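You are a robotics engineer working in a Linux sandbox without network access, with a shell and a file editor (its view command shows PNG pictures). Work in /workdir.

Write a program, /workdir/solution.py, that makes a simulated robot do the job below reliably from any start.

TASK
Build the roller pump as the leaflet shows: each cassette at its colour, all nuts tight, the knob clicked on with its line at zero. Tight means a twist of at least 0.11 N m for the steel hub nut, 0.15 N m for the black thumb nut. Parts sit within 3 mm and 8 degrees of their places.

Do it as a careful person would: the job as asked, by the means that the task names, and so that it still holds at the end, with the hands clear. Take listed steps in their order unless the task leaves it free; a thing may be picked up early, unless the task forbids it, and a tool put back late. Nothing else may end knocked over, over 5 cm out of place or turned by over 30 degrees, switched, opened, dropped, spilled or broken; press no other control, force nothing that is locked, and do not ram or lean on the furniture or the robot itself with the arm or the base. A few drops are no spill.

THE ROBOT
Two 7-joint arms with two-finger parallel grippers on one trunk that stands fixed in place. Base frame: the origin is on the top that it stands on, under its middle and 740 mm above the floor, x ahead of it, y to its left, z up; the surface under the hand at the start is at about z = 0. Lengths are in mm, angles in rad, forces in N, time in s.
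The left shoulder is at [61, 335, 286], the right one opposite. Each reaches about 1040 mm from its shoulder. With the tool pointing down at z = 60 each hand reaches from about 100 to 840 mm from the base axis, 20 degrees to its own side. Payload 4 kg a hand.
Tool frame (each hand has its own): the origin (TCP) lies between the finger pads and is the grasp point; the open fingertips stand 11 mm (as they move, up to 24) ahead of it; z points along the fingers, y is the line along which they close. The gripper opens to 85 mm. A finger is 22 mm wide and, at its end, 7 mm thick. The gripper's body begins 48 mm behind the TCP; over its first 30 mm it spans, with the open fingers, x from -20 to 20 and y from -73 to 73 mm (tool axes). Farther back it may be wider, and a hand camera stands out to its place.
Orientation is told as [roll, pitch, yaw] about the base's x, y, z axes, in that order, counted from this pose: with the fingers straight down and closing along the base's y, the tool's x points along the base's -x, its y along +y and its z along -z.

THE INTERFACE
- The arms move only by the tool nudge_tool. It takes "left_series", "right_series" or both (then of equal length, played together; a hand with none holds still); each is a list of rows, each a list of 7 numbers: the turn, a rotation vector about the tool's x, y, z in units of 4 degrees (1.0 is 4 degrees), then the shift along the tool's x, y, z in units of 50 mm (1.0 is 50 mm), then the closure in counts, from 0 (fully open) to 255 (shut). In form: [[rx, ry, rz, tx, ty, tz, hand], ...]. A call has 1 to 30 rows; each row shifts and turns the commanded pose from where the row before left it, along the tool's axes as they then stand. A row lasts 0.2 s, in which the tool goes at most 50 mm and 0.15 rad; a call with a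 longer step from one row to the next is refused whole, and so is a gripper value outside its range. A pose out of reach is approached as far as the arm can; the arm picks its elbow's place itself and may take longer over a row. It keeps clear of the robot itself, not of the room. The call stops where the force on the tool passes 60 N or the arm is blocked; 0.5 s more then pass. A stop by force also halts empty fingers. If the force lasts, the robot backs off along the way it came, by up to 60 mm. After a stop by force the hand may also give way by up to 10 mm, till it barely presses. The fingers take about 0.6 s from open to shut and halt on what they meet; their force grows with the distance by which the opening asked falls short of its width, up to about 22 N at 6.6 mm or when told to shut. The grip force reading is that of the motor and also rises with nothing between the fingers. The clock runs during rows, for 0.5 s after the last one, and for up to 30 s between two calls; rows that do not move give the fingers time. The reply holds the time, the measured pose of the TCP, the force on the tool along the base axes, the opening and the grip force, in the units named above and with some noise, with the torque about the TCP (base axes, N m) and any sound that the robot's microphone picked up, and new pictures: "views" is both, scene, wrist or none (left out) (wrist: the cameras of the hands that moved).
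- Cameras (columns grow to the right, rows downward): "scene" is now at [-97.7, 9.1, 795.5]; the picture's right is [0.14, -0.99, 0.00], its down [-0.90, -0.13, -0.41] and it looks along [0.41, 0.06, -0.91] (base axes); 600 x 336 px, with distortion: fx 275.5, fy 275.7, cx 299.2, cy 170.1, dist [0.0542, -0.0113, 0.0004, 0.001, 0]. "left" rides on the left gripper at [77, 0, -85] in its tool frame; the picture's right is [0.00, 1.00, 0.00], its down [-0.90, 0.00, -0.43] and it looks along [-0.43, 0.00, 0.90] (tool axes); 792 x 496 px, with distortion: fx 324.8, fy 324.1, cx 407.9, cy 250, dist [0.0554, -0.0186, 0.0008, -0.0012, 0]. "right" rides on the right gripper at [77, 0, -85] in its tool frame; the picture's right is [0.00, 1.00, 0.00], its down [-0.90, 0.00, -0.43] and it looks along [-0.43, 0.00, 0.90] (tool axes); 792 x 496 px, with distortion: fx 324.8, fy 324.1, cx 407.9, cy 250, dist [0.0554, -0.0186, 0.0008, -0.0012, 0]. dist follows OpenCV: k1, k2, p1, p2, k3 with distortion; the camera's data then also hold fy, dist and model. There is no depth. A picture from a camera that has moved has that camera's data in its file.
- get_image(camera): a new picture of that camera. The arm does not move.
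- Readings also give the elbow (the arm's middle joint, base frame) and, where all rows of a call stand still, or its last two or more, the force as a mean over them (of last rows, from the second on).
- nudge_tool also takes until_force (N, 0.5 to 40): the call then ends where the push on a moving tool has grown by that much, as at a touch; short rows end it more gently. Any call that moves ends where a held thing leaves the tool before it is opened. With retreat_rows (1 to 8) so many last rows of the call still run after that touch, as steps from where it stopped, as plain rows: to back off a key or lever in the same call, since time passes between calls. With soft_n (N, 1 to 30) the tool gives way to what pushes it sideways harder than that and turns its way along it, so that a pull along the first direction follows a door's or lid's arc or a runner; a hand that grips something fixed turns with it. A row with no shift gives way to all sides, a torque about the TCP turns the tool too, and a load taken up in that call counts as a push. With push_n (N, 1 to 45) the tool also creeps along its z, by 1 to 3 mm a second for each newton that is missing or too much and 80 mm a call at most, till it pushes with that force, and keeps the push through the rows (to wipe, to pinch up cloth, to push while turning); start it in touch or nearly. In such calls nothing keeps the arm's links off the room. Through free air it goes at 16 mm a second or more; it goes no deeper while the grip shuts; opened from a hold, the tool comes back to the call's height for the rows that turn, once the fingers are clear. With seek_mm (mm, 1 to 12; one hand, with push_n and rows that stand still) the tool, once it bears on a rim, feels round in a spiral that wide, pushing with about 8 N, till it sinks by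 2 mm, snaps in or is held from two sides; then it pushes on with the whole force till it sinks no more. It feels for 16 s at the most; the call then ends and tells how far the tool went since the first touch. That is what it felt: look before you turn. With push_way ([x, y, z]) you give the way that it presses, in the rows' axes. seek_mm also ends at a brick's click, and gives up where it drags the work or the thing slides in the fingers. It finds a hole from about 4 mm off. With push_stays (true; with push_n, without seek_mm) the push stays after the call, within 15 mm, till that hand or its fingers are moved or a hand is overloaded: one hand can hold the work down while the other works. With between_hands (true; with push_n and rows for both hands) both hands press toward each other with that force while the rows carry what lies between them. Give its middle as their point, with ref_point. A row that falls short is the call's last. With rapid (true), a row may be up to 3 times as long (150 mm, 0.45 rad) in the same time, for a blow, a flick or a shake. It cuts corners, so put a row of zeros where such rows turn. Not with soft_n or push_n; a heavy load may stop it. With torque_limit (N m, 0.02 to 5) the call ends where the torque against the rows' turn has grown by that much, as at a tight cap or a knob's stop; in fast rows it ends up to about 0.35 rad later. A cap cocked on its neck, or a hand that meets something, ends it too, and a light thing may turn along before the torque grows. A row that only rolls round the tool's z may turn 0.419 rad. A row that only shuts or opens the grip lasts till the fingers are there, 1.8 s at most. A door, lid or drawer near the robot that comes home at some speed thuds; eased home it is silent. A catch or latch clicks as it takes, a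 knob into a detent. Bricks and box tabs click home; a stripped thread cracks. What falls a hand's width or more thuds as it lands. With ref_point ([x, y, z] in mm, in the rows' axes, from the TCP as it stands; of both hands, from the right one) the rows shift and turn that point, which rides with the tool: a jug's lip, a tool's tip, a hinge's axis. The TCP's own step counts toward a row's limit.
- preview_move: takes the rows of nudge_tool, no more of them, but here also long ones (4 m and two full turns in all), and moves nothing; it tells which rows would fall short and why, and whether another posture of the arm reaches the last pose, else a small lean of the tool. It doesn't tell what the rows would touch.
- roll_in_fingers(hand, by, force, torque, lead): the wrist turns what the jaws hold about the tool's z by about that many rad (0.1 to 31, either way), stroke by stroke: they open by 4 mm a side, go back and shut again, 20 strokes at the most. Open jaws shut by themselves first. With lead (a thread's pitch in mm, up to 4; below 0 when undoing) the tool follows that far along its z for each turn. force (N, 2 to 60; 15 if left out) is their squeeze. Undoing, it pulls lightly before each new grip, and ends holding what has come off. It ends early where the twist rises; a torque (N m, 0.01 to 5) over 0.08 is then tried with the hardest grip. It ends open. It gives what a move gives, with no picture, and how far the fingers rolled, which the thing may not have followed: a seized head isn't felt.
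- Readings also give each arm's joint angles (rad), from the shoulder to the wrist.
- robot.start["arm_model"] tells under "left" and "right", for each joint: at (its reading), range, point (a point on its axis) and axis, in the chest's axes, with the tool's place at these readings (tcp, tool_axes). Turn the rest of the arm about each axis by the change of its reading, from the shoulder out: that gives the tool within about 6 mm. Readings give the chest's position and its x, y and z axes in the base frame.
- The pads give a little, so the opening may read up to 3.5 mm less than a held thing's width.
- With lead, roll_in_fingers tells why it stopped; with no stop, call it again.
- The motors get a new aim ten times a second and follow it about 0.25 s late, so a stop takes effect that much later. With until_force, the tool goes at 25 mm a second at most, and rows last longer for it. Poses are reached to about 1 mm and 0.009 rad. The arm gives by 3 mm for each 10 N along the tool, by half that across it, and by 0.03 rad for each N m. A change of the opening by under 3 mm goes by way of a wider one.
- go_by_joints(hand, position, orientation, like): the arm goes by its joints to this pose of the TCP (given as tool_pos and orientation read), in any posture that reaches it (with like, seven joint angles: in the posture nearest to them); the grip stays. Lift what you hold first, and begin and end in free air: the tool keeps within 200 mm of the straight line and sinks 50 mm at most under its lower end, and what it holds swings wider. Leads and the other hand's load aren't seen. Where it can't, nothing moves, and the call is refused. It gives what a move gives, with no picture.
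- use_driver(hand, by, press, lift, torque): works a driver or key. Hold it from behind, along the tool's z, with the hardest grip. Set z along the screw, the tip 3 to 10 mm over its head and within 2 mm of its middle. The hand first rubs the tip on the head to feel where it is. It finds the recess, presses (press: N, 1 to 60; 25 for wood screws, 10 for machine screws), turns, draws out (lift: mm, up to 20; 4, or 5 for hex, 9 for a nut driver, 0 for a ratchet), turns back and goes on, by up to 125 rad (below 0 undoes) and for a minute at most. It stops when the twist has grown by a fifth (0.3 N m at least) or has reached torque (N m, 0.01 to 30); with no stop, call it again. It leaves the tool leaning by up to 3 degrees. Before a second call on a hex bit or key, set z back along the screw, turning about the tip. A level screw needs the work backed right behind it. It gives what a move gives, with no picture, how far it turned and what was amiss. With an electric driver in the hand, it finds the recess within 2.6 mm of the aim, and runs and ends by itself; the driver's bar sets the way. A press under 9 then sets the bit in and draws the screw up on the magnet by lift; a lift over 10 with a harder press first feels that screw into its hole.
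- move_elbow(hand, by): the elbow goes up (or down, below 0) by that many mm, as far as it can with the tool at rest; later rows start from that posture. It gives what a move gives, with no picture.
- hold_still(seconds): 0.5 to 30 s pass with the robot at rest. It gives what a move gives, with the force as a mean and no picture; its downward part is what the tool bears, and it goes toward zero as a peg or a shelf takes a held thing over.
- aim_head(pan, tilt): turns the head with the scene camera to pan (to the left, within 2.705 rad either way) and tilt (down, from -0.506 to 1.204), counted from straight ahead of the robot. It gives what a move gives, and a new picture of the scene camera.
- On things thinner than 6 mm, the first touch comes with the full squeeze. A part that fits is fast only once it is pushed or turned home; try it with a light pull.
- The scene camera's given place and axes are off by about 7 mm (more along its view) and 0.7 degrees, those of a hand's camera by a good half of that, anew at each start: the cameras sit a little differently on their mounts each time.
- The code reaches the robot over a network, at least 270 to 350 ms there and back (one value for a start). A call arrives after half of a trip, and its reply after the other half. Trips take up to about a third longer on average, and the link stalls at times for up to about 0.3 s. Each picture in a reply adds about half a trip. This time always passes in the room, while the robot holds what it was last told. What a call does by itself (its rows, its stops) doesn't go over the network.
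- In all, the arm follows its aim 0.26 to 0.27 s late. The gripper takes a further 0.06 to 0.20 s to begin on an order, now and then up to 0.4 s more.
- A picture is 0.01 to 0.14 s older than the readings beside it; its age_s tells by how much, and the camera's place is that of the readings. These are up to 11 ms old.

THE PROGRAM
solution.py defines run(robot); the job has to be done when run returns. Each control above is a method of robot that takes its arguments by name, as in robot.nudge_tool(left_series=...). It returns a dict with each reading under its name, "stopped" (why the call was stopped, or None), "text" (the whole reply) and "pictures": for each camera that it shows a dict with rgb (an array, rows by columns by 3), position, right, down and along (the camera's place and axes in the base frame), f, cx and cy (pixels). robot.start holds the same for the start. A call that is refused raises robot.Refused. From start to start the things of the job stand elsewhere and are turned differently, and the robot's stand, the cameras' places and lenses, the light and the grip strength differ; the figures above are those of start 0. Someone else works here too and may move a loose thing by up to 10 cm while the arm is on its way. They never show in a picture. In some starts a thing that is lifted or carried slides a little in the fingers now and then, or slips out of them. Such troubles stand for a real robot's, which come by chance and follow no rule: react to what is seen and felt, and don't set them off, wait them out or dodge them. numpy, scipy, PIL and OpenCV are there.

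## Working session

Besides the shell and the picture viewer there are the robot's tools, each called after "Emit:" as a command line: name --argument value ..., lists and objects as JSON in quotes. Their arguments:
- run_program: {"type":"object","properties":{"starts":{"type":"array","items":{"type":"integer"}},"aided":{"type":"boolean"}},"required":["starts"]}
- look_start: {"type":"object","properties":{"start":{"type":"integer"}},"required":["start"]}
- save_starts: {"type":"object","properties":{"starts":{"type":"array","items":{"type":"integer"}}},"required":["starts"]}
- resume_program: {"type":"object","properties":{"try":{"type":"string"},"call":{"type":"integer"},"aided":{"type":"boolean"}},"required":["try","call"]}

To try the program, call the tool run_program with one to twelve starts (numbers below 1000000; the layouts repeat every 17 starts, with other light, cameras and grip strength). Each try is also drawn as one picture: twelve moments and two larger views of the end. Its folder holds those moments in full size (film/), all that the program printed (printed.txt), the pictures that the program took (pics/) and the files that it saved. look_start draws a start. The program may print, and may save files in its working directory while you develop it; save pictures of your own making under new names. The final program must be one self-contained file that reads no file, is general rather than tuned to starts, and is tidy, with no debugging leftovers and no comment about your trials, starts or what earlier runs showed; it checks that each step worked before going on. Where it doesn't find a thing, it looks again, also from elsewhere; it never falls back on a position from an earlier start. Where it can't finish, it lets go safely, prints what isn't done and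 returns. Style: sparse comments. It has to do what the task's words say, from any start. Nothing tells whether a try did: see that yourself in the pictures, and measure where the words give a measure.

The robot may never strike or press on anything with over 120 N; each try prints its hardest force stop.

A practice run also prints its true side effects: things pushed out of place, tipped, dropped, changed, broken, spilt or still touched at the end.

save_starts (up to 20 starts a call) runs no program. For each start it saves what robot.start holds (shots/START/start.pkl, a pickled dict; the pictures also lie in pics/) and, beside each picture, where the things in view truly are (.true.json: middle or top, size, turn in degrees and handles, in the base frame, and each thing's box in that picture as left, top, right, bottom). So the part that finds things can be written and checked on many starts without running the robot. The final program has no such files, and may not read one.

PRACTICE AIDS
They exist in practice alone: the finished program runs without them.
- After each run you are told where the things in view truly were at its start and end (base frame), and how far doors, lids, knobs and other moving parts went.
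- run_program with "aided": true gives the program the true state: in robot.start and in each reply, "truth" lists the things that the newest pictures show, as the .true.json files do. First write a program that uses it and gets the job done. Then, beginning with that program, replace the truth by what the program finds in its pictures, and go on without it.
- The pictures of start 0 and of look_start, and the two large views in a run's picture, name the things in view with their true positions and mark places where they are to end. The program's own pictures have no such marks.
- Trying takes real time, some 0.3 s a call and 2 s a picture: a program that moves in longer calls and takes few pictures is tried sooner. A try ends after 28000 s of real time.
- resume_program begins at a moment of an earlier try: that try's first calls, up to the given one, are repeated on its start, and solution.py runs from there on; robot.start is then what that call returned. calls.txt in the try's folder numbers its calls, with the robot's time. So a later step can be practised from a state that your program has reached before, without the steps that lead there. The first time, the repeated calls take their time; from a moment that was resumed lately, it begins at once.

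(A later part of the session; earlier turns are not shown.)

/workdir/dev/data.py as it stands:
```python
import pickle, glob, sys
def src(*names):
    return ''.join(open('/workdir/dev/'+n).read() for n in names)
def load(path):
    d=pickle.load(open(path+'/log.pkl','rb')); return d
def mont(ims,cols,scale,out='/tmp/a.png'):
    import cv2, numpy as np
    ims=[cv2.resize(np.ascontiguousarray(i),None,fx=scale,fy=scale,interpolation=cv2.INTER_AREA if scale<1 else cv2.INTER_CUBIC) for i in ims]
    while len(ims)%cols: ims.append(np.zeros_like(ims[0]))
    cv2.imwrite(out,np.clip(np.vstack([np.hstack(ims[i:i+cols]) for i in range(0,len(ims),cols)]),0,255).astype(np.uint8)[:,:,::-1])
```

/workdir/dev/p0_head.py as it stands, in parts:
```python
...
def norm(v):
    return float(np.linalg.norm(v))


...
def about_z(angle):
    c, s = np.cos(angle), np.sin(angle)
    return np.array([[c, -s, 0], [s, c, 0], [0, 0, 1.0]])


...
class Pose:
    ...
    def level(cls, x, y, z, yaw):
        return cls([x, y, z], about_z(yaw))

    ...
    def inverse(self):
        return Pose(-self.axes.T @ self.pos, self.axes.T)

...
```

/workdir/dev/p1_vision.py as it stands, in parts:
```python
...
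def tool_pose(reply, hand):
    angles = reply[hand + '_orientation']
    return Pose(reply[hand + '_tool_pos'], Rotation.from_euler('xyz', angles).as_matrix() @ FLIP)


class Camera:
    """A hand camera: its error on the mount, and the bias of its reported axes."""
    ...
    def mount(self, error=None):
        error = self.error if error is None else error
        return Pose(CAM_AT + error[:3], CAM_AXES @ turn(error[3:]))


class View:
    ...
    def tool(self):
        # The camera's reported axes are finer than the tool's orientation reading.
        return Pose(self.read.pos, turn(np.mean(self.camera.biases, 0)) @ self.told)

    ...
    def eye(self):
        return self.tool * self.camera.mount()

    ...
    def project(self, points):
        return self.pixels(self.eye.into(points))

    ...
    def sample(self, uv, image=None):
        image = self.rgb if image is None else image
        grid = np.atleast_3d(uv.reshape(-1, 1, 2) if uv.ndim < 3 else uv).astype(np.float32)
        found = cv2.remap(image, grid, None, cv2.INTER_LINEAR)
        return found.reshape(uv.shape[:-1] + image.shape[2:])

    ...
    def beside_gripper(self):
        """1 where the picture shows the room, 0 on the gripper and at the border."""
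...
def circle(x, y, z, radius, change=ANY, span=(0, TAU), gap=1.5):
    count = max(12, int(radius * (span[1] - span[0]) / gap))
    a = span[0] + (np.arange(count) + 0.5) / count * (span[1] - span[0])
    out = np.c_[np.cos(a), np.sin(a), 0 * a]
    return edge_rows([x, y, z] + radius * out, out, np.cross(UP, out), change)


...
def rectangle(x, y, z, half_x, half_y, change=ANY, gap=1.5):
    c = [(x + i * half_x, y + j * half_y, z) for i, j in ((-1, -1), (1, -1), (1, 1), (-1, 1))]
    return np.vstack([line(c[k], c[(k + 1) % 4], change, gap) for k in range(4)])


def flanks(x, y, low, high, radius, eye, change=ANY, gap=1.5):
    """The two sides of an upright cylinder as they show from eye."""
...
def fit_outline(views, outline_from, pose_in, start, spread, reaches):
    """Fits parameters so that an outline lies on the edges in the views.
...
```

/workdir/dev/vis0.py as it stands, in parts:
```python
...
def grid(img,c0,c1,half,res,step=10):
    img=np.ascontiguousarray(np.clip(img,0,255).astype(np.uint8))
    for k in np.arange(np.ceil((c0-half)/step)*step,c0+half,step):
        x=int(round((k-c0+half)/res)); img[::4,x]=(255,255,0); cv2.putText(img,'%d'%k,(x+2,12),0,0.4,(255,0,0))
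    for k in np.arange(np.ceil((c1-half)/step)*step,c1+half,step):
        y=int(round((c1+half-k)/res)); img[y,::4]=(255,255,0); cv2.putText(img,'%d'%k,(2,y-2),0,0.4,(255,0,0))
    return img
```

```bash
cd /workdir/dev && cat > t_geo2.py <<'E'
from data import *
exec(src('p0_head.py','p1_vision.py'))
RED=np.array([1.,0,0]); BLUE=np.array([0,0,1.])
g=[-20,49,61.6,3.6,10.7]
MK=np.vstack([rectangle(x,s*g[2],0,g[3],g[4],RED if s>0 else BLUE,1.0) for x in g[:2] for s in (1,-1)])
def calib(D,hand,fixyaw=False):
    dr=[t for t in D[0][0][2]['truth']+D[0][-1][2]['truth'] if t['name']=='pump drive'][0]['centre']
    cam=Camera()
    A=[(t,View(r,h,cam)) for t,h,r in D[0] if h==hand]
    V=[v for t,v in A if t=='cal']
    pose_in=lambda x,v:(v.tool*cam.mount(x[:6])).inverse()*Pose.level(x[6],x[7],60,x[8])
    sp=[6]*3+[.02]*3+[5,5,1e-5 if fixyaw else .03]
    x,sh=fit_outline(V,lambda e:MK,pose_in,[0]*6+[dr[0],dr[1],0],sp,[16,14,8,4,2,2])
    x,sh=fit_outline([v for t,v in A if t in('cal','survey')],lambda e:MK,pose_in,x,sp,[5,3,2,2])
    cam.error=x[:6]
    for t,v in A: v.clear=v.beside_gripper()
    return A,Pose.level(x[6],x[7],60,x[8])
if __name__=='__main__':
  res={}
  for path in sorted(glob.glob('../runs/007*'))[:8]:
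    D=load(path)
    for hand in ('left','right'):
        A,drive=calib(D,hand); V=[v for t,v in A if t=='cal']
        for name,(px,py,lo,hi,r) in dict(shaft=(15.5,0,12,36,4),studL=(15.5,54,6,36,3.2),studR=(15.5,-54,6,36,3.2),knob=(-50.5,-48,2,10,3),pinL=(-0.5,54,1,5,2.5),pinR=(31.5,-54,1,5,2.5)).items():
            pi=lambda x,v:v.eye.inverse()*drive*Pose([x[0],x[1],0],np.diag([1+x[2],1+x[2],1]))
            x,sh=fit_outline(V,lambda e:flanks(0,0,lo,hi,r,e,gap=0.7),pi,[px,py,0],[2,2,.2],[3,2,2,1.5])
            res.setdefault(name,[]).append([x[0],x[1],r*(1+x[2]),sh])
        pi=lambda x,v:v.eye.inverse()*drive*Pose([x[0],x[1],x[3]],np.diag([1+x[2],1+x[2],1]))
        x,sh=fit_outline(V,lambda e:circle(0,0,0,9),pi,[15.5,0,0,2],[2,2,.2,2],[3,2,2,1.5]); res.setdefault('collar',[]).append([x[0],x[1],9*(1+x[2]),x[3],sh])
        A=[v for t,v in A]
        for t in D[1]:
            spec={'speed knob':(18,13),'black thumb nut':(14,12.2),'rotor plate':(4.5,28),'steel hub nut':(14,12.2),'pump roller':(18,7.25),'pump rotor':(7,28)}.get(t['name'])
            if not spec: continue
            c=t['centre']; W=[v for v in A if v.sample(v.project([c]),v.clear)[0]>.9 and norm(v.eye.pos-c)<480]
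            if len(W)<3: continue
            pi=lambda x,v:v.eye.inverse()*Pose([x[0],x[1],x[3]],np.diag([1+x[2],1+x[2],1]))
            x,sh=fit_outline(W,lambda e:circle(0,0,0,spec[1],gap=1),pi,[c[0],c[1],0,spec[0]],[2,2,.2,3],[2,2,1.5])
            if sh>0.6: res.setdefault(t['name'],[]).append([x[0]-c[0],x[1]-c[1],spec[1]*(1+x[2]),x[3],sh])
  for k,v in res.items(): print(k,len(v),np.median(v,0).round(2),np.std(v,0).round(2))
E
python3 t_geo2.py
```

```text
shaft 16 [16.36  0.07  4.01  0.8 ] [0.12 0.1  0.03 0.09]
studL 16 [16.4  53.9   3.13  0.71] [0.05 0.11 0.04 0.07]
studR 16 [ 16.38 -53.96   3.12   0.96] [0.03 0.06 0.02 0.05]
knob 16 [-49.65 -48.05   3.02   0.93] [0.23 0.13 0.02 0.02]
pinL 16 [-0.19 53.56  1.96  0.75] [0.22 0.54 0.25 0.11]
pinR 16 [ 32.36 -53.89   2.56   1.  ] [0.06 0.09 0.03 0.07]
collar 16 [16.32  0.3   8.66  0.67  0.86] [0.06 0.03 0.06 0.21 0.02]
pump rotor 6 [ 0.21  0.1  28.05  7.87  0.93] [0.08 0.22 0.09 0.32 0.05]
pump roller 31 [-0.16 -0.03  7.52 17.5   0.99] [0.35 0.34 0.05 0.32 0.03]
rotor plate 8 [-0.11 -0.2  27.84  4.15  0.91] [0.42 0.39 0.13 0.34 0.04]
steel hub nut 8 [ 0.08  0.02 12.13 12.88  0.85] [0.33 0.22 0.12 0.24 0.04]
black thumb nut 13 [-7.000e-02  1.000e-02  1.198e+01  1.342e+01  8.700e-01] [0.27 0.42 0.14 0.65 0.06]
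speed knob 5 [-0.33 -0.39 12.3  16.86  0.81] [0.3  0.24 0.26 0.7  0.04]
```

```bash
cd /workdir/dev && cat > t_geo3.py <<'E'
from t_geo2 import *
from vis0 import grid
D=load('../runs/006_start0')
A,drive=calib(D,'left',True); print(A[0][1].camera.error)
B,drive2=calib(D,'right',True); print(drive.pos,drive2.pos)
W=dict(A); WB={t:v for t,v in B}
def flat(v,c,half,res,ex,ey):
    g=np.arange(-half,half+1e-6,res)
    P=np.array(c,float)+g[None,:,None]*np.array(ex,float)-g[:,None,None]*np.array(ey,float)
    return cv2.remap(v.rgb,v.project(P).astype(np.float32),None,cv2.INTER_CUBIC)
ims=[]
X,Y=np.eye(3)[:2]
for tag,c,z,yaw in (('rotor',(334,426),7,-30),('plate',(485,399),4.5,79)):
    R=about_z(np.radians(yaw)); ims.append(grid(flat(W[tag+' hover'],[*c,z],32,.135,R[:,0],R[:,1]),0,0,32,.135,5))
for tag,c in (('rotor',(334,426)),('plate',(485,399))):
    v=W[tag+' low']; ims.append(grid(flat(v,[*c,15],32,.135,v.tool.axes[:,1],UP),0,15,32,.135,5))
v=W['rotor low']; c=np.array([334,426,15])+14.14*v.tool.axes[:,0]; ims.append(grid(flat(v,c,32,.135,v.tool.axes[:,1],UP),0,15,32,.135,5))
v=B[2][1]
for v in (WB['rotor under'],WB['hub under'],WB['knob under']):
    tag=[t for t,w in B if w is v][0]; r=[r for t,h,r in D[0] if t==tag][-1]; T=tool_pose(r,'left')
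    tz={'rotor under':21.1,'hub under':26.3,'knob under':27.9}[tag]
    off={'rotor under':-28,'hub under':-12,'knob under':-13}[tag]
    ims.append(grid(flat(v,T.out([-off,0,tz-15]),32,.135,T.axes[:,1],-T.axes[:,2]),0,15,32,.135,5))
mont(ims,4,1)
E
python3 t_geo3.py
```

```text
[-1.71056082 -0.36510741  2.69446805 -0.00468124  0.00460045  0.00425571]
[ 3.23609497e+02 -9.35117724e-03  6.00000000e+01] [3.23645220e+02 7.15599859e-02 6.00000000e+01]
```

View /tmp/a.png

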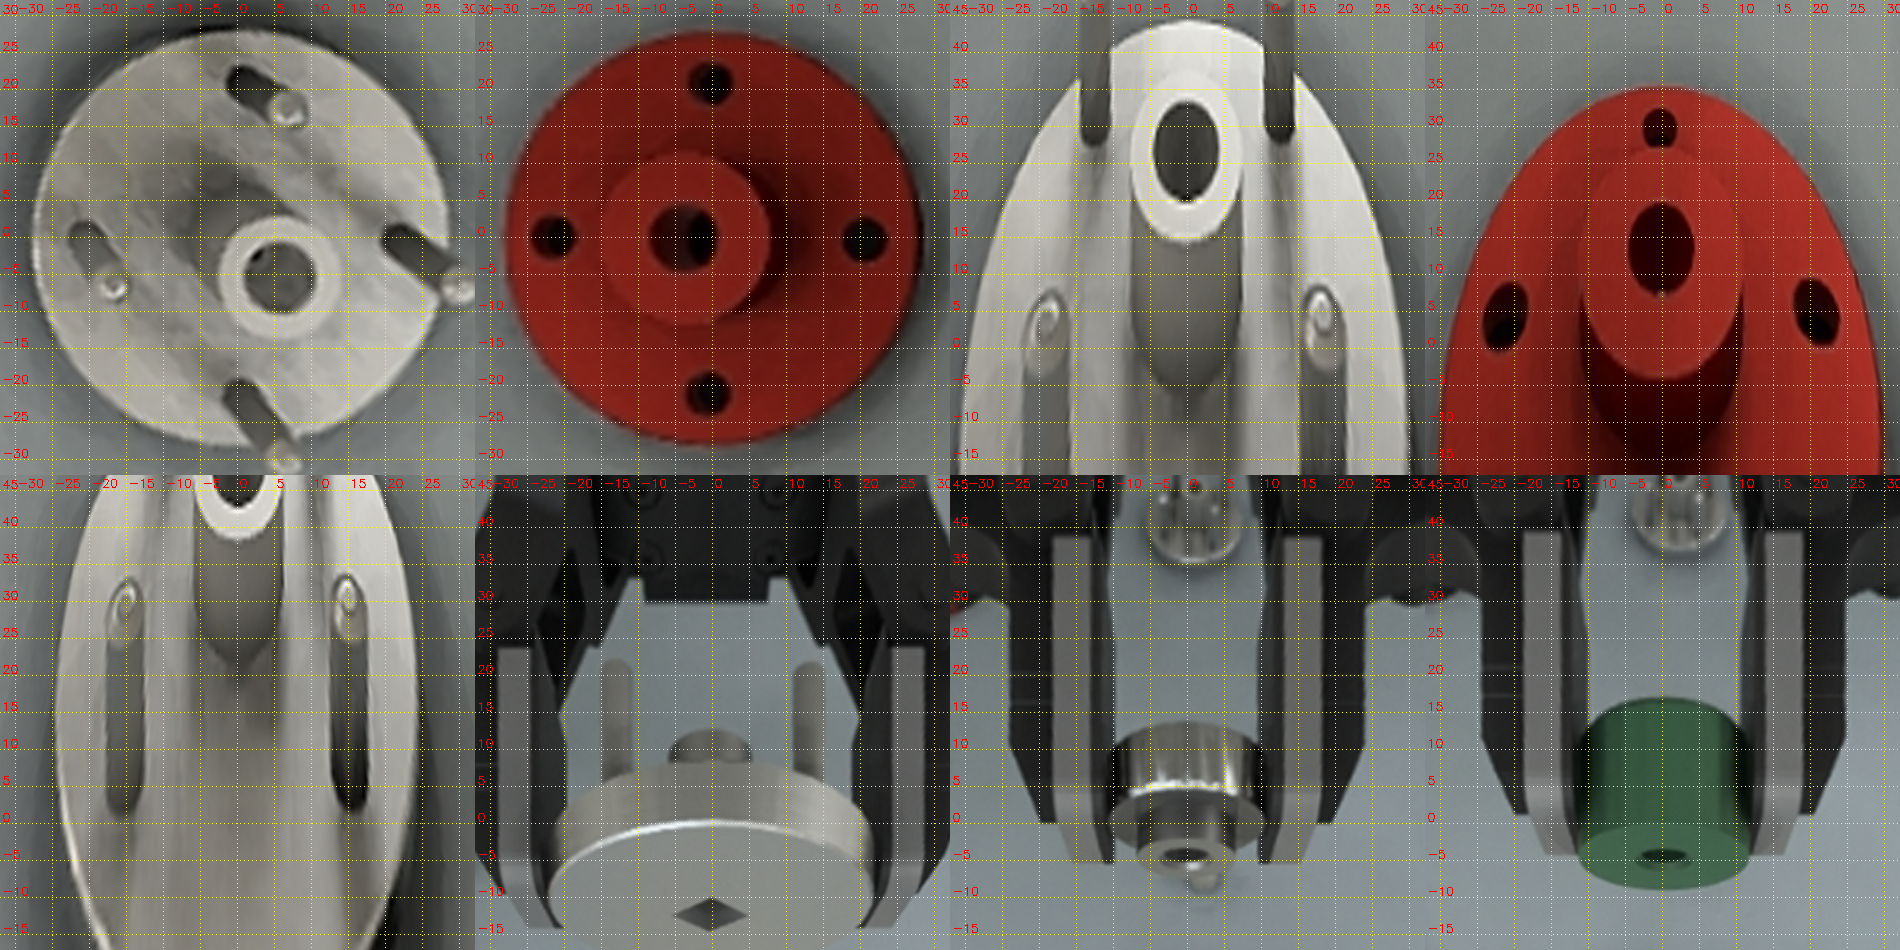

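```bash
cd /workdir; ls; ls dev runs
```

```text
dev
pics
runs
shots
solution.py
start0
tab.py
dev:
cal1.py
cal2.py
data.py
ex1.py
ex2.py
ex3.py
ex4.py
ex5.py
lib0.py
lib1.py
meas1.py
meas2.py
mont.py
p0_head.py
p1_vision.py
t_geo.py
t_geo2.py
t_geo3.py
vis0.py

runs:
002_start3
003_start0
004_start0
005_start13
005_start6
006_start0
007_start1
007_start10
007_start12
007_start13
007_start14
007_start16
007_start2
007_start4
007_start6
007_start7
007_start8
007_start9
```

```bash
cd /workdir/dev; cat p0_head.py p1_vision.py; cat data.py; cat t_geo2.py
```

```text
"""Builds the roller pump in the order of its leaflet."""
import cv2
import numpy as np
from scipy.spatial.transform import Rotation

TAU = 2 * np.pi
UP = np.array([0.0, 0.0, 1.0])
FLIP = np.diag([-1.0, 1.0, -1.0])
CAM_AT = np.array([77.0, 0.0, -85.0])
CAM_TILT = np.radians(25.5)
CAM_AXES = np.array([[0, 1, 0], [-np.cos(CAM_TILT), 0, -np.sin(CAM_TILT)],
                     [-np.sin(CAM_TILT), 0, np.cos(CAM_TILT)]]).T


# ---------------------------------------------------------------- geometry

def norm(v):
    return float(np.linalg.norm(v))


def turn(vector):
    return Rotation.from_rotvec(vector).as_matrix()


def turn_of(matrix):
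    return Rotation.from_matrix(matrix).as_rotvec()


def about_z(angle):
    c, s = np.cos(angle), np.sin(angle)
    return np.array([[c, -s, 0], [s, c, 0], [0, 0, 1.0]])


def wrap(angle, period=TAU):
    return (angle + period / 2) % period - period / 2


def attitude(yaw, lean=(0.0, 0.0)):
    """Tool axes: fingers down, turned by yaw, then leant about a level axis."""
    return turn([lean[0], lean[1], 0]) @ about_z(yaw) @ FLIP


def yaw_and_lean(axes):
    pivot = np.cross(-UP, axes[:, 2])
    lean = pivot * np.arctan2(norm(pivot), -axes[2, 2]) / max(norm(pivot), 1e-9)
    level = turn(-lean) @ axes @ FLIP
    return np.arctan2(level[1, 0], level[0, 0]), lean[:2]


def tip_reach(width):
    """How far the fingertips stand ahead of the TCP at this opening."""
    return 11.2 + 0.925 * (np.sqrt(57.15 ** 2 - (width / 2 - 4.9) ** 2) - 43.0)


class Pose:
    def __init__(self, pos, axes=None):
        self.pos = np.array(pos, float)
        self.axes = np.eye(3) if axes is None else axes

    @classmethod
    def level(cls, x, y, z, yaw):
        return cls([x, y, z], about_z(yaw))

    @property
    def yaw(self):
        return np.arctan2(self.axes[1, 0], self.axes[0, 0])

    def __mul__(self, other):
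        return Pose(self.out(other.pos), self.axes @ other.axes)

    def inverse(self):
        return Pose(-self.axes.T @ self.pos, self.axes.T)

    def out(self, points):
        return np.asarray(points, float) @ self.axes.T + self.pos

    def into(self, points):
        return (np.asarray(points, float) - self.pos) @ self.axes

    def shifted(self, by):
        return Pose(self.pos + by, self.axes)


# ---------------------------------------------------------------- pictures

def tool_pose(reply, hand):
    angles = reply[hand + '_orientation']
    return Pose(reply[hand + '_tool_pos'], Rotation.from_euler('xyz', angles).as_matrix() @ FLIP)


class Camera:
    """A hand camera: its error on the mount, and the bias of its reported axes."""

    def __init__(self):
        self.error = np.zeros(6)
        self.biases = []

    def mount(self, error=None):
        error = self.error if error is None else error
        return Pose(CAM_AT + error[:3], CAM_AXES @ turn(error[3:]))


class View:
    def __init__(self, reply, hand, camera):
        pic = reply['pictures'][hand]
        self.camera, self.width = camera, reply[hand + '_width']
        self.rgb = pic['rgb'].astype(np.float32)
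        self.lens = np.array([[pic['f'], 0, pic['cx']], [0, pic['fy'], pic['cy']], [0, 0, 1.0]])
        self.dist = np.array(pic['dist'], float)
        self.read = tool_pose(reply, hand)
        told = np.array([pic['right'], pic['down'], pic['along']]).T
        self.told = Rotation.from_matrix(told @ CAM_AXES.T).as_matrix()
        if len(camera.biases) < 8:
            camera.biases.append(turn_of(self.read.axes @ self.told.T))
        self.clear = self.beside_gripper()

    @property
    def tool(self):
        # The camera's reported axes are finer than the tool's orientation reading.
        return Pose(self.read.pos, turn(np.mean(self.camera.biases, 0)) @ self.told)

    @property
    def eye(self):
        return self.tool * self.camera.mount()

    def pixels(self, q):
        depth = np.maximum(q[..., 2], 1e-3)
        x, y = np.clip(q[..., 0] / depth, -1.6, 1.6), np.clip(q[..., 1] / depth, -1.2, 1.2)
        k1, k2, p1, p2, k3 = self.dist
        r2 = x * x + y * y
        k = 1 + r2 * (k1 + r2 * (k2 + r2 * k3))
        u = x * k + 2 * p1 * x * y + p2 * (r2 + 2 * x * x)
        v = y * k + p1 * (r2 + 2 * y * y) + 2 * p2 * x * y
        return np.stack([u, v], -1) * self.lens.diagonal()[:2] + self.lens[:2, 2]

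    def project(self, points):
        return self.pixels(self.eye.into(points))

    def on_level(self, uv, z):
        flat = cv2.undistortPoints(np.array(uv, float).reshape(-1, 1, 2), self.lens, self.dist)[:, 0]
        eye = self.eye
        rays = np.c_[flat, np.ones(len(flat))] @ eye.axes.T
        return eye.pos + rays * ((z - eye.pos[2]) / np.minimum(rays[:, 2], -1e-3))[:, None]

    def sample(self, uv, image=None):
        image = self.rgb if image is None else image
        grid = np.atleast_3d(uv.reshape(-1, 1, 2) if uv.ndim < 3 else uv).astype(np.float32)
        found = cv2.remap(image, grid, None, cv2.INTER_LINEAR)
        return found.reshape(uv.shape[:-1] + image.shape[2:])

    def cover(self, mask, uv):
        hull = cv2.convexHull(np.round(uv).astype(np.int32))
        cv2.fillConvexPoly(mask, hull, 0)

    def beside_gripper(self):
        """1 where the picture shows the room, 0 on the gripper and at the border."""
        mask = np.zeros(self.rgb.shape[:2], np.float32)
        mask[2:-2, 2:-2] = 1
        mount = self.camera.mount()
        for centre, half in gripper_boxes(self.width)[:-2]:
            self.cover(mask, self.pixels(mount.into(centre + CORNERS * half)))
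        return mask


CORNERS = np.array([[x, y, z] for x in (-1, 1) for y in (-1, 1) for z in (-1, 1)], float)


def gripper_boxes(width):
    """Middle and half size, in the tool frame, of pads, knuckles, links, body, wrist and camera."""
    h, tip = width / 2, tip_reach(width)
    boxes = []
    for s in (-1, 1):
        boxes += [([0, s * (h + 3.5), tip - 19], [11, 3.8, 19]),
                  ([0, s * (h + 9), tip - 33], [8, 6, 17]),
                  ([0, s * (h + 15), tip - 48], [19, 14, 12]),
                  ([0, s * (0.4 * h + 33), tip - 68], [19, 0.1 * h + 20, 17])]
    boxes += [([0, 0, -95], [30, 42, 30]), ([0, 0, -190], [44, 44, 90]), ([70, 0, -100], [30, 24, 26])]
    return [(np.array(c, float), np.array(s, float)) for c, s in boxes]


# An outline is a table with a row for each sample of an edge: point, outward normal,
# tangent, and the change of colour expected along the normal (zero for any).
ANY = np.zeros(3)
LIGHTER = np.ones(3) / np.sqrt(3)


def edge_rows(points, normals, tangents, change):
    return np.hstack([points, *(np.broadcast_to(v, points.shape) for v in (normals, tangents, change))])


def circle(x, y, z, radius, change=ANY, span=(0, TAU), gap=1.5):
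    count = max(12, int(radius * (span[1] - span[0]) / gap))
    a = span[0] + (np.arange(count) + 0.5) / count * (span[1] - span[0])
    out = np.c_[np.cos(a), np.sin(a), 0 * a]
    return edge_rows([x, y, z] + radius * out, out, np.cross(UP, out), change)


def line(a, b, change=ANY, gap=1.5):
    """The outward side is on the right, seen from above."""
    a, b = np.array(a, float), np.array(b, float)
    along = (b - a) / norm(b - a)
    t = np.linspace(1.2, norm(b - a) - 1.2, max(2, int(norm(b - a) / gap)))
    return edge_rows(a + t[:, None] * along, np.cross(along, UP), along, change)


def rectangle(x, y, z, half_x, half_y, change=ANY, gap=1.5):
    c = [(x + i * half_x, y + j * half_y, z) for i, j in ((-1, -1), (1, -1), (1, 1), (-1, 1))]
    return np.vstack([line(c[k], c[(k + 1) % 4], change, gap) for k in range(4)])


def flanks(x, y, low, high, radius, eye, change=ANY, gap=1.5):
    """The two sides of an upright cylinder as they show from eye."""
    to_eye = np.array([eye[0] - x, eye[1] - y, 0])
    away = max(norm(to_eye), radius + 0.1)
    z = np.arange(low, high, gap)[:, None] * UP
    sides = [about_z(s * np.arccos(radius / away)) @ to_eye / away for s in (-1, 1)]
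    return np.vstack([edge_rows([x, y, 0] + radius * out + z, out, UP, change) for out in sides])


def edge_pixels(view, pose, outline):
    """Pixels and pixel normals of an outline whose pose is given in the camera's frame."""
    q = pose.out(outline[:, :3])
    uv = view.pixels(q)
    along = view.pixels(q + 0.2 * outline[:, 6:9] @ pose.axes.T) - uv
    out = view.pixels(q + 0.2 * outline[:, 3:6] @ pose.axes.T) - uv
    normal = along[:, ::-1] * [1, -1] / np.maximum(np.linalg.norm(along, axis=1, keepdims=True), 1e-9)
    return uv, normal * np.where((normal * out).sum(1, keepdims=True) < 0, -1, 1)


def edge_strength(view, uv, normal, change, offsets):
    """Relative step of colour across each edge sample, at these offsets in pixels."""
    along = normal[:, ::-1] * [1, -1]
    spots = uv[:, None] + normal[:, None] * offsets[None, :, None]
    inner, outer = (sum(view.sample(spots + (s * normal + t * along)[:, None]) for t in (-0.7, 0.7)) / 2
                    for s in (-0.9, 0.9))
    step = (outer - inner) / ((outer + inner).mean(-1, keepdims=True) / 2 + 25)
    signed = np.maximum((step * change[:, None]).sum(-1), 0)
    return np.where(change.any(1)[:, None], signed, np.linalg.norm(step, axis=-1))


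def find_edges(view, uv, normal, change, reach):
    """Offset in pixels to the best edge near each sample, and its weight."""
    offsets = np.arange(-reach - 0.5, reach + 0.75, 0.5)
    strength = cv2.GaussianBlur(edge_strength(view, uv, normal, change, offsets), (5, 1), 1.0)
    left, mid, right = strength[:, :-2], strength[:, 1:-1], strength[:, 2:]
    peaks = np.where((mid >= left) & (mid > right), mid, 0)
    best = (peaks * np.exp(-0.5 * (offsets[1:-1] / reach) ** 2)).argmax(1)
    l, m, r, height = (a[np.arange(len(uv)), best] for a in (left, mid, right, peaks))
    offset = offsets[best + 1] + 0.25 * np.clip((r - l) / np.maximum(2 * m - l - r, 1e-6), -1, 1)
    return offset, np.clip((height - 0.02) / 0.10, 0, 1)


def fit_outline(views, outline_from, pose_in, start, spread, reaches):
    """Fits parameters so that an outline lies on the edges in the views.

    pose_in(x, view) is the outline's pose in the camera's frame; spread says how far
    each parameter is likely to be from its start. Returns them and the share of the
    outline in view that lies on an edge.
    """
    start, spread = np.array(start, float), np.array(spread, float)
    x, share = start.copy(), 0.0
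    for reach in reaches:
        rows, misses, weights = [], [], []
        for view in views:
            pose = pose_in(x, view)
            outline = outline_from(pose.inverse().pos)
            outline = outline[view.sample(view.pixels(pose.out(outline[:, :3])), view.clear) > 0.99]
            if len(outline) < 4:
                continue
            uv, normal = edge_pixels(view, pose, outline)
            offset, weight = find_edges(view, uv, normal, outline[:, 9:], reach)
            moved = [view.pixels(pose_in(x + d, view).out(outline[:, :3])) for d in np.diag(spread * 1e-3)]
            rows.append(np.stack([((m - uv) * normal).sum(1) * 1e3 for m in moved], 1))
            misses.append(offset)
            weights.append(weight)
        if not rows:
            return x, 0.0
        jac, miss, weight = np.vstack(rows), np.concatenate(misses), np.concatenate(weights)
        step = np.zeros(len(x))
        for scale in np.geomspace(reach, max(0.35, reach / 6), 6):
            w = weight / (1 + ((miss - jac @ step) / scale) ** 2) ** 2
            step = np.linalg.solve(jac.T @ (jac * w[:, None]) + np.eye(len(x)),
                                   jac.T @ (w * miss) - (x - start) / spread)
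        x = x + step * spread
        share = float(np.mean((np.abs(miss - jac @ step) < 0.9) * np.minimum(1, 2 * weight)))
    return x, share

import pickle, glob, sys
def src(*names):
    return ''.join(open('/workdir/dev/'+n).read() for n in names)
def load(path):
    d=pickle.load(open(path+'/log.pkl','rb')); return d
def mont(ims,cols,scale,out='/tmp/a.png'):
    import cv2, numpy as np
    ims=[cv2.resize(np.ascontiguousarray(i),None,fx=scale,fy=scale,interpolation=cv2.INTER_AREA if scale<1 else cv2.INTER_CUBIC) for i in ims]
    while len(ims)%cols: ims.append(np.zeros_like(ims[0]))
    cv2.imwrite(out,np.clip(np.vstack([np.hstack(ims[i:i+cols]) for i in range(0,len(ims),cols)]),0,255).astype(np.uint8)[:,:,::-1])
from data import *
exec(src('p0_head.py','p1_vision.py'))
RED=np.array([1.,0,0]); BLUE=np.array([0,0,1.])
g=[-20,49,61.6,3.6,10.7]
MK=np.vstack([rectangle(x,s*g[2],0,g[3],g[4],RED if s>0 else BLUE,1.0) for x in g[:2] for s in (1,-1)])
def calib(D,hand,fixyaw=False):
    dr=[t for t in D[0][0][2]['truth']+D[0][-1][2]['truth'] if t['name']=='pump drive'][0]['centre']
    cam=Camera()
    A=[(t,View(r,h,cam)) for t,h,r in D[0] if h==hand]
    V=[v for t,v in A if t=='cal']
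    pose_in=lambda x,v:(v.tool*cam.mount(x[:6])).inverse()*Pose.level(x[6],x[7],60,x[8])
    sp=[6]*3+[.02]*3+[5,5,1e-5 if fixyaw else .03]
    x,sh=fit_outline(V,lambda e:MK,pose_in,[0]*6+[dr[0],dr[1],0],sp,[16,14,8,4,2,2])
    x,sh=fit_outline([v for t,v in A if t in('cal','survey')],lambda e:MK,pose_in,x,sp,[5,3,2,2])
    cam.error=x[:6]
    for t,v in A: v.clear=v.beside_gripper()
    return A,Pose.level(x[6],x[7],60,x[8])
if __name__=='__main__':
  res={}
  for path in sorted(glob.glob('../runs/007*'))[:8]:
    D=load(path)
    for hand in ('left','right'):
        A,drive=calib(D,hand); V=[v for t,v in A if t=='cal']
        for name,(px,py,lo,hi,r) in dict(shaft=(15.5,0,12,36,4),studL=(15.5,54,6,36,3.2),studR=(15.5,-54,6,36,3.2),knob=(-50.5,-48,2,10,3),pinL=(-0.5,54,1,5,2.5),pinR=(31.5,-54,1,5,2.5)).items():
            pi=lambda x,v:v.eye.inverse()*drive*Pose([x[0],x[1],0],np.diag([1+x[2],1+x[2],1]))
            x,sh=fit_outline(V,lambda e:flanks(0,0,lo,hi,r,e,gap=0.7),pi,[px,py,0],[2,2,.2],[3,2,2,1.5])
            res.setdefault(name,[]).append([x[0],x[1],r*(1+x[2]),sh])
        pi=lambda x,v:v.eye.inverse()*drive*Pose([x[0],x[1],x[3]],np.diag([1+x[2],1+x[2],1]))
        x,sh=fit_outline(V,lambda e:circle(0,0,0,9),pi,[15.5,0,0,2],[2,2,.2,2],[3,2,2,1.5]); res.setdefault('collar',[]).append([x[0],x[1],9*(1+x[2]),x[3],sh])
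        A=[v for t,v in A]
        for t in D[1]:
            spec={'speed knob':(18,13),'black thumb nut':(14,12.2),'rotor plate':(4.5,28),'steel hub nut':(14,12.2),'pump roller':(18,7.25),'pump rotor':(7,28)}.get(t['name'])
            if not spec: continue
            c=t['centre']; W=[v for v in A if v.sample(v.project([c]),v.clear)[0]>.9 and norm(v.eye.pos-c)<480]
            if len(W)<3: continue
            pi=lambda x,v:v.eye.inverse()*Pose([x[0],x[1],x[3]],np.diag([1+x[2],1+x[2],1]))
            x,sh=fit_outline(W,lambda e:circle(0,0,0,spec[1],gap=1),pi,[c[0],c[1],0,spec[0]],[2,2,.2,3],[2,2,1.5])
            if sh>0.6: res.setdefault(t['name'],[]).append([x[0]-c[0],x[1]-c[1],spec[1]*(1+x[2]),x[3],sh])
  for k,v in res.items(): print(k,len(v),np.median(v,0).round(2),np.std(v,0).round(2))
```

```bash
cd /workdir/dev; cat lib1.py; cat ex5.py; cat ../tab.py
```

```text
import pickle
import numpy as np
import cv2
from scipy.spatial.transform import Rotation as Rot

R0 = np.diag([-1.0, 1.0, -1.0])
UNIT_R = np.radians(4.0)
TAU = 2 * np.pi
LOG = []

def rv(v): return Rot.from_rotvec(v).as_matrix()
def log(R): return Rot.from_matrix(R).as_rotvec()
def wrap(a, period=TAU): return (a + period / 2) % period - period / 2
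def attitude(yaw, lean=(0.0, 0.0)):
    return rv([lean[0], lean[1], 0]) @ rv([0, 0, yaw]) @ R0
def yaw_lean(R):
    axis = np.cross([0, 0, -1.0], R[:, 2]); s = np.linalg.norm(axis)
    lean = axis * (np.arctan2(s, -R[2, 2]) / s if s > 1e-9 else 1.0)
    M = rv(-lean) @ R @ R0
    return np.arctan2(M[1, 0], M[0, 0]), lean[:2]

class Arm:
    def __init__(s, robot, name):
        s.robot, s.name = robot, name
        s.side = 1 if name == 'left' else -1
        s.base = np.array([60.0, 330.0 * s.side])
        s.grip = 0
        s.take(robot.start)
    def take(s, r):
        s.r = r
        s.p = np.array(r[s.name + '_tool_pos'], float)
        s.R = Rot.from_euler('xyz', r[s.name + '_orientation']).as_matrix() @ R0
        s.f = np.array(r.get(s.name + '_mean force', r[s.name + '_force']), float)
        s.tq = np.array(r[s.name + '_wrist_torque'], float)
        s.w = r[s.name + '_width']
        s.q = np.array(r[s.name + '_joint angles'])
        return r
    def azimuth(s, p): return np.arctan2(p[1] - s.base[1], p[0] - s.base[0])
    def rows(s, poses):
        out, p, R = [], s.p, s.R
        for tp, tR in poses:
            out.append([float(x) for x in (*(log(R.T @ tR) / UNIT_R), *(R.T @ (tp - p) / 50.0), s.grip)])
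            p, R = tp, tR
        return out
    def path(s, p0, R0_, twist0, p1, R1, step=45.0):
        (y0, l0), (y1, l1) = yaw_lean(R0_), yaw_lean(R1)
        d0 = twist0 + wrap(s.azimuth(p0) - y0 - twist0)
        d1 = (s.azimuth(p1) - y1) % TAU
        fine = []
        for t in np.linspace(0, 1, 201):
            p = p0 + t * (p1 - p0)
            fine.append((p, attitude(s.azimuth(p) - (d0 + t * (d1 - d0)), l0 + t * (l1 - l0))))
        out, last = [], fine[0]
        for a, b in zip(fine, fine[1:]):
            if np.linalg.norm(b[0] - last[0]) > step or np.linalg.norm(log(last[1].T @ b[1])) > 0.14:
                out.append(a); last = a
        return out + [fine[-1]], d1
    def twist(s): return np.pi + s.side * s.q[6]
    def play(s, rows, **kw):
        while rows:
            a = dict(kw)
            if len(rows) > 30: a.pop('views', None)
            r = s.take(s.robot.nudge_tool(**{s.name + '_series': rows[:30]}, **a))
            rows = rows[30:]
            if r['stopped']:
                break
        return r
    def still(s, n=1): return [[0.0] * 6 + [float(s.grip)]] * n
    def go(s, p, R=None, step=45.0, still=0, **kw):
        R = s.R if R is None else R
        p = np.array(p, float)
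        r = s.play(s.rows(s.path(s.p, s.R, s.twist(), p, R, step)[0]) + s.still(still), **kw)
        e = np.linalg.norm(s.p - p)
        if r['stopped'] or (e > 6 and not kw.get('until_force')): print('!!', s.name, 'to', p.round(), 'at', s.p, r['stopped'], s.q)
        return r
    def shot(s, tag):
        r = s.play(s.still(1), views='wrist')
        LOG.append((tag, s.name, r))
        return r
    def polar(s, az, r, z):
        return np.array([s.base[0] + r * np.cos(az), s.base[1] + r * np.sin(az), z])
    def settle(s, p, R, tol=0.4, tries=6):
        for i in range(tries):
            if np.linalg.norm(s.p - p) < tol: break
            s.play(s.rows([(np.array(p, float), R)]) + s.still(1))
        return i
    def jaws(s, width):
        s.grip = float(np.clip(round((85 - width) * 3), 0, 255))
        return s.play(s.still(1))

def tip(w):
    return 11 + 13 / 14.15 * (np.sqrt(57.15 ** 2 - (37.6 - (85 - w) / 2) ** 2) - 43.0)

def cam_pose_for(target, dist, R, row=170):
    along = np.array([-0.431, 0, 0.902]); dn = np.array([-0.902, 0, -0.431])
    d = along + dn * (row - 250) / 325.0
    d /= np.linalg.norm(d)
    return np.array(target, float) - R @ (np.array([77.0, 0, -85.0]) + d * dist)

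def run(robot):
    L, R = Arm(robot, 'left'), Arm(robot, 'right')
    things = {}
    def note(r):
        for t in r['truth']: things[(t['name'], tuple(t['centre']))] = t
    note(robot.start)
    d = [t for t in things.values() if t['name'] == 'pump drive'][0]['centre']
    def look(a, az, rad, tw):
        az, tw = np.radians([az, tw])
        a.go(a.polar(az, rad, 315), attitude(az - tw))
        note(a.shot('survey'))
    for a in (L, R):
        if a.p[2] < 310: a.go([a.p[0] - 20, a.p[1], 320], attitude(0))
    look(L, -10, 420, 30)
    look(L, -60, 270, 180)
    look(L, 0, 290, 180)
    look(R, -10, 400, 30)
    look(R, -45, 290, 180)
    look(R, 10, 290, 180)
    look(R, 60, 270, 180)
    for a in (R, L):
        tgt = np.array([d[0] + 14, d[1], 60.0])
        for i, tw in enumerate((250, 160, 70)):
            A = attitude(a.azimuth(tgt) - np.radians(tw))
            p = cam_pose_for(tgt, 180, A, 160)
            if i == 0: a.go([p[0] - 30, p[1], 300], attitude(a.azimuth(tgt) - np.radians(210)))
            a.go(p, A, still=1); a.shot('cal')
        if a is R:
            a.go(a.p + [-20, 0, 150]); a.go(a.polar(-0.3, 330, 320), attitude(-np.pi / 2))
    print(len(things))
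    pickle.dump((LOG, list(things.values()), robot.start), open('log.pkl', 'wb'))
import json, pickle, collections, numpy as np
allp=collections.defaultdict(list)
for i in range(17):
    T={}
    for c in ('scene','left','right'):
        for t in json.load(open(f'shots/{i}/pics/000_{c}.true.json'))['things']:
            T[(t['name'],tuple(t['centre']))]=t
    s=pickle.load(open(f'shots/{i}/start.pkl','rb'))
    print(i,'L',s['left_tool_pos'],s['left_orientation'],'R',s['right_tool_pos'],s['right_orientation'],'chest',s['chest position'], s['head pan, tilt'], 'f',s['pictures']['left']['f'],s['pictures']['right']['f'],s['pictures']['left']['rgb'].shape, len(T))
    for (n,c),t in T.items(): allp[n].append((i,c,t['yaw'],tuple(t['size'])))
for n,v in allp.items():
    print(n, set(x[3] for x in v))
    print('   ',' '.join(f"{i}:({c[0]:.0f},{c[1]:.0f},{c[2]:.0f},{y:.0f})" for i,c,y,_ in v))
```

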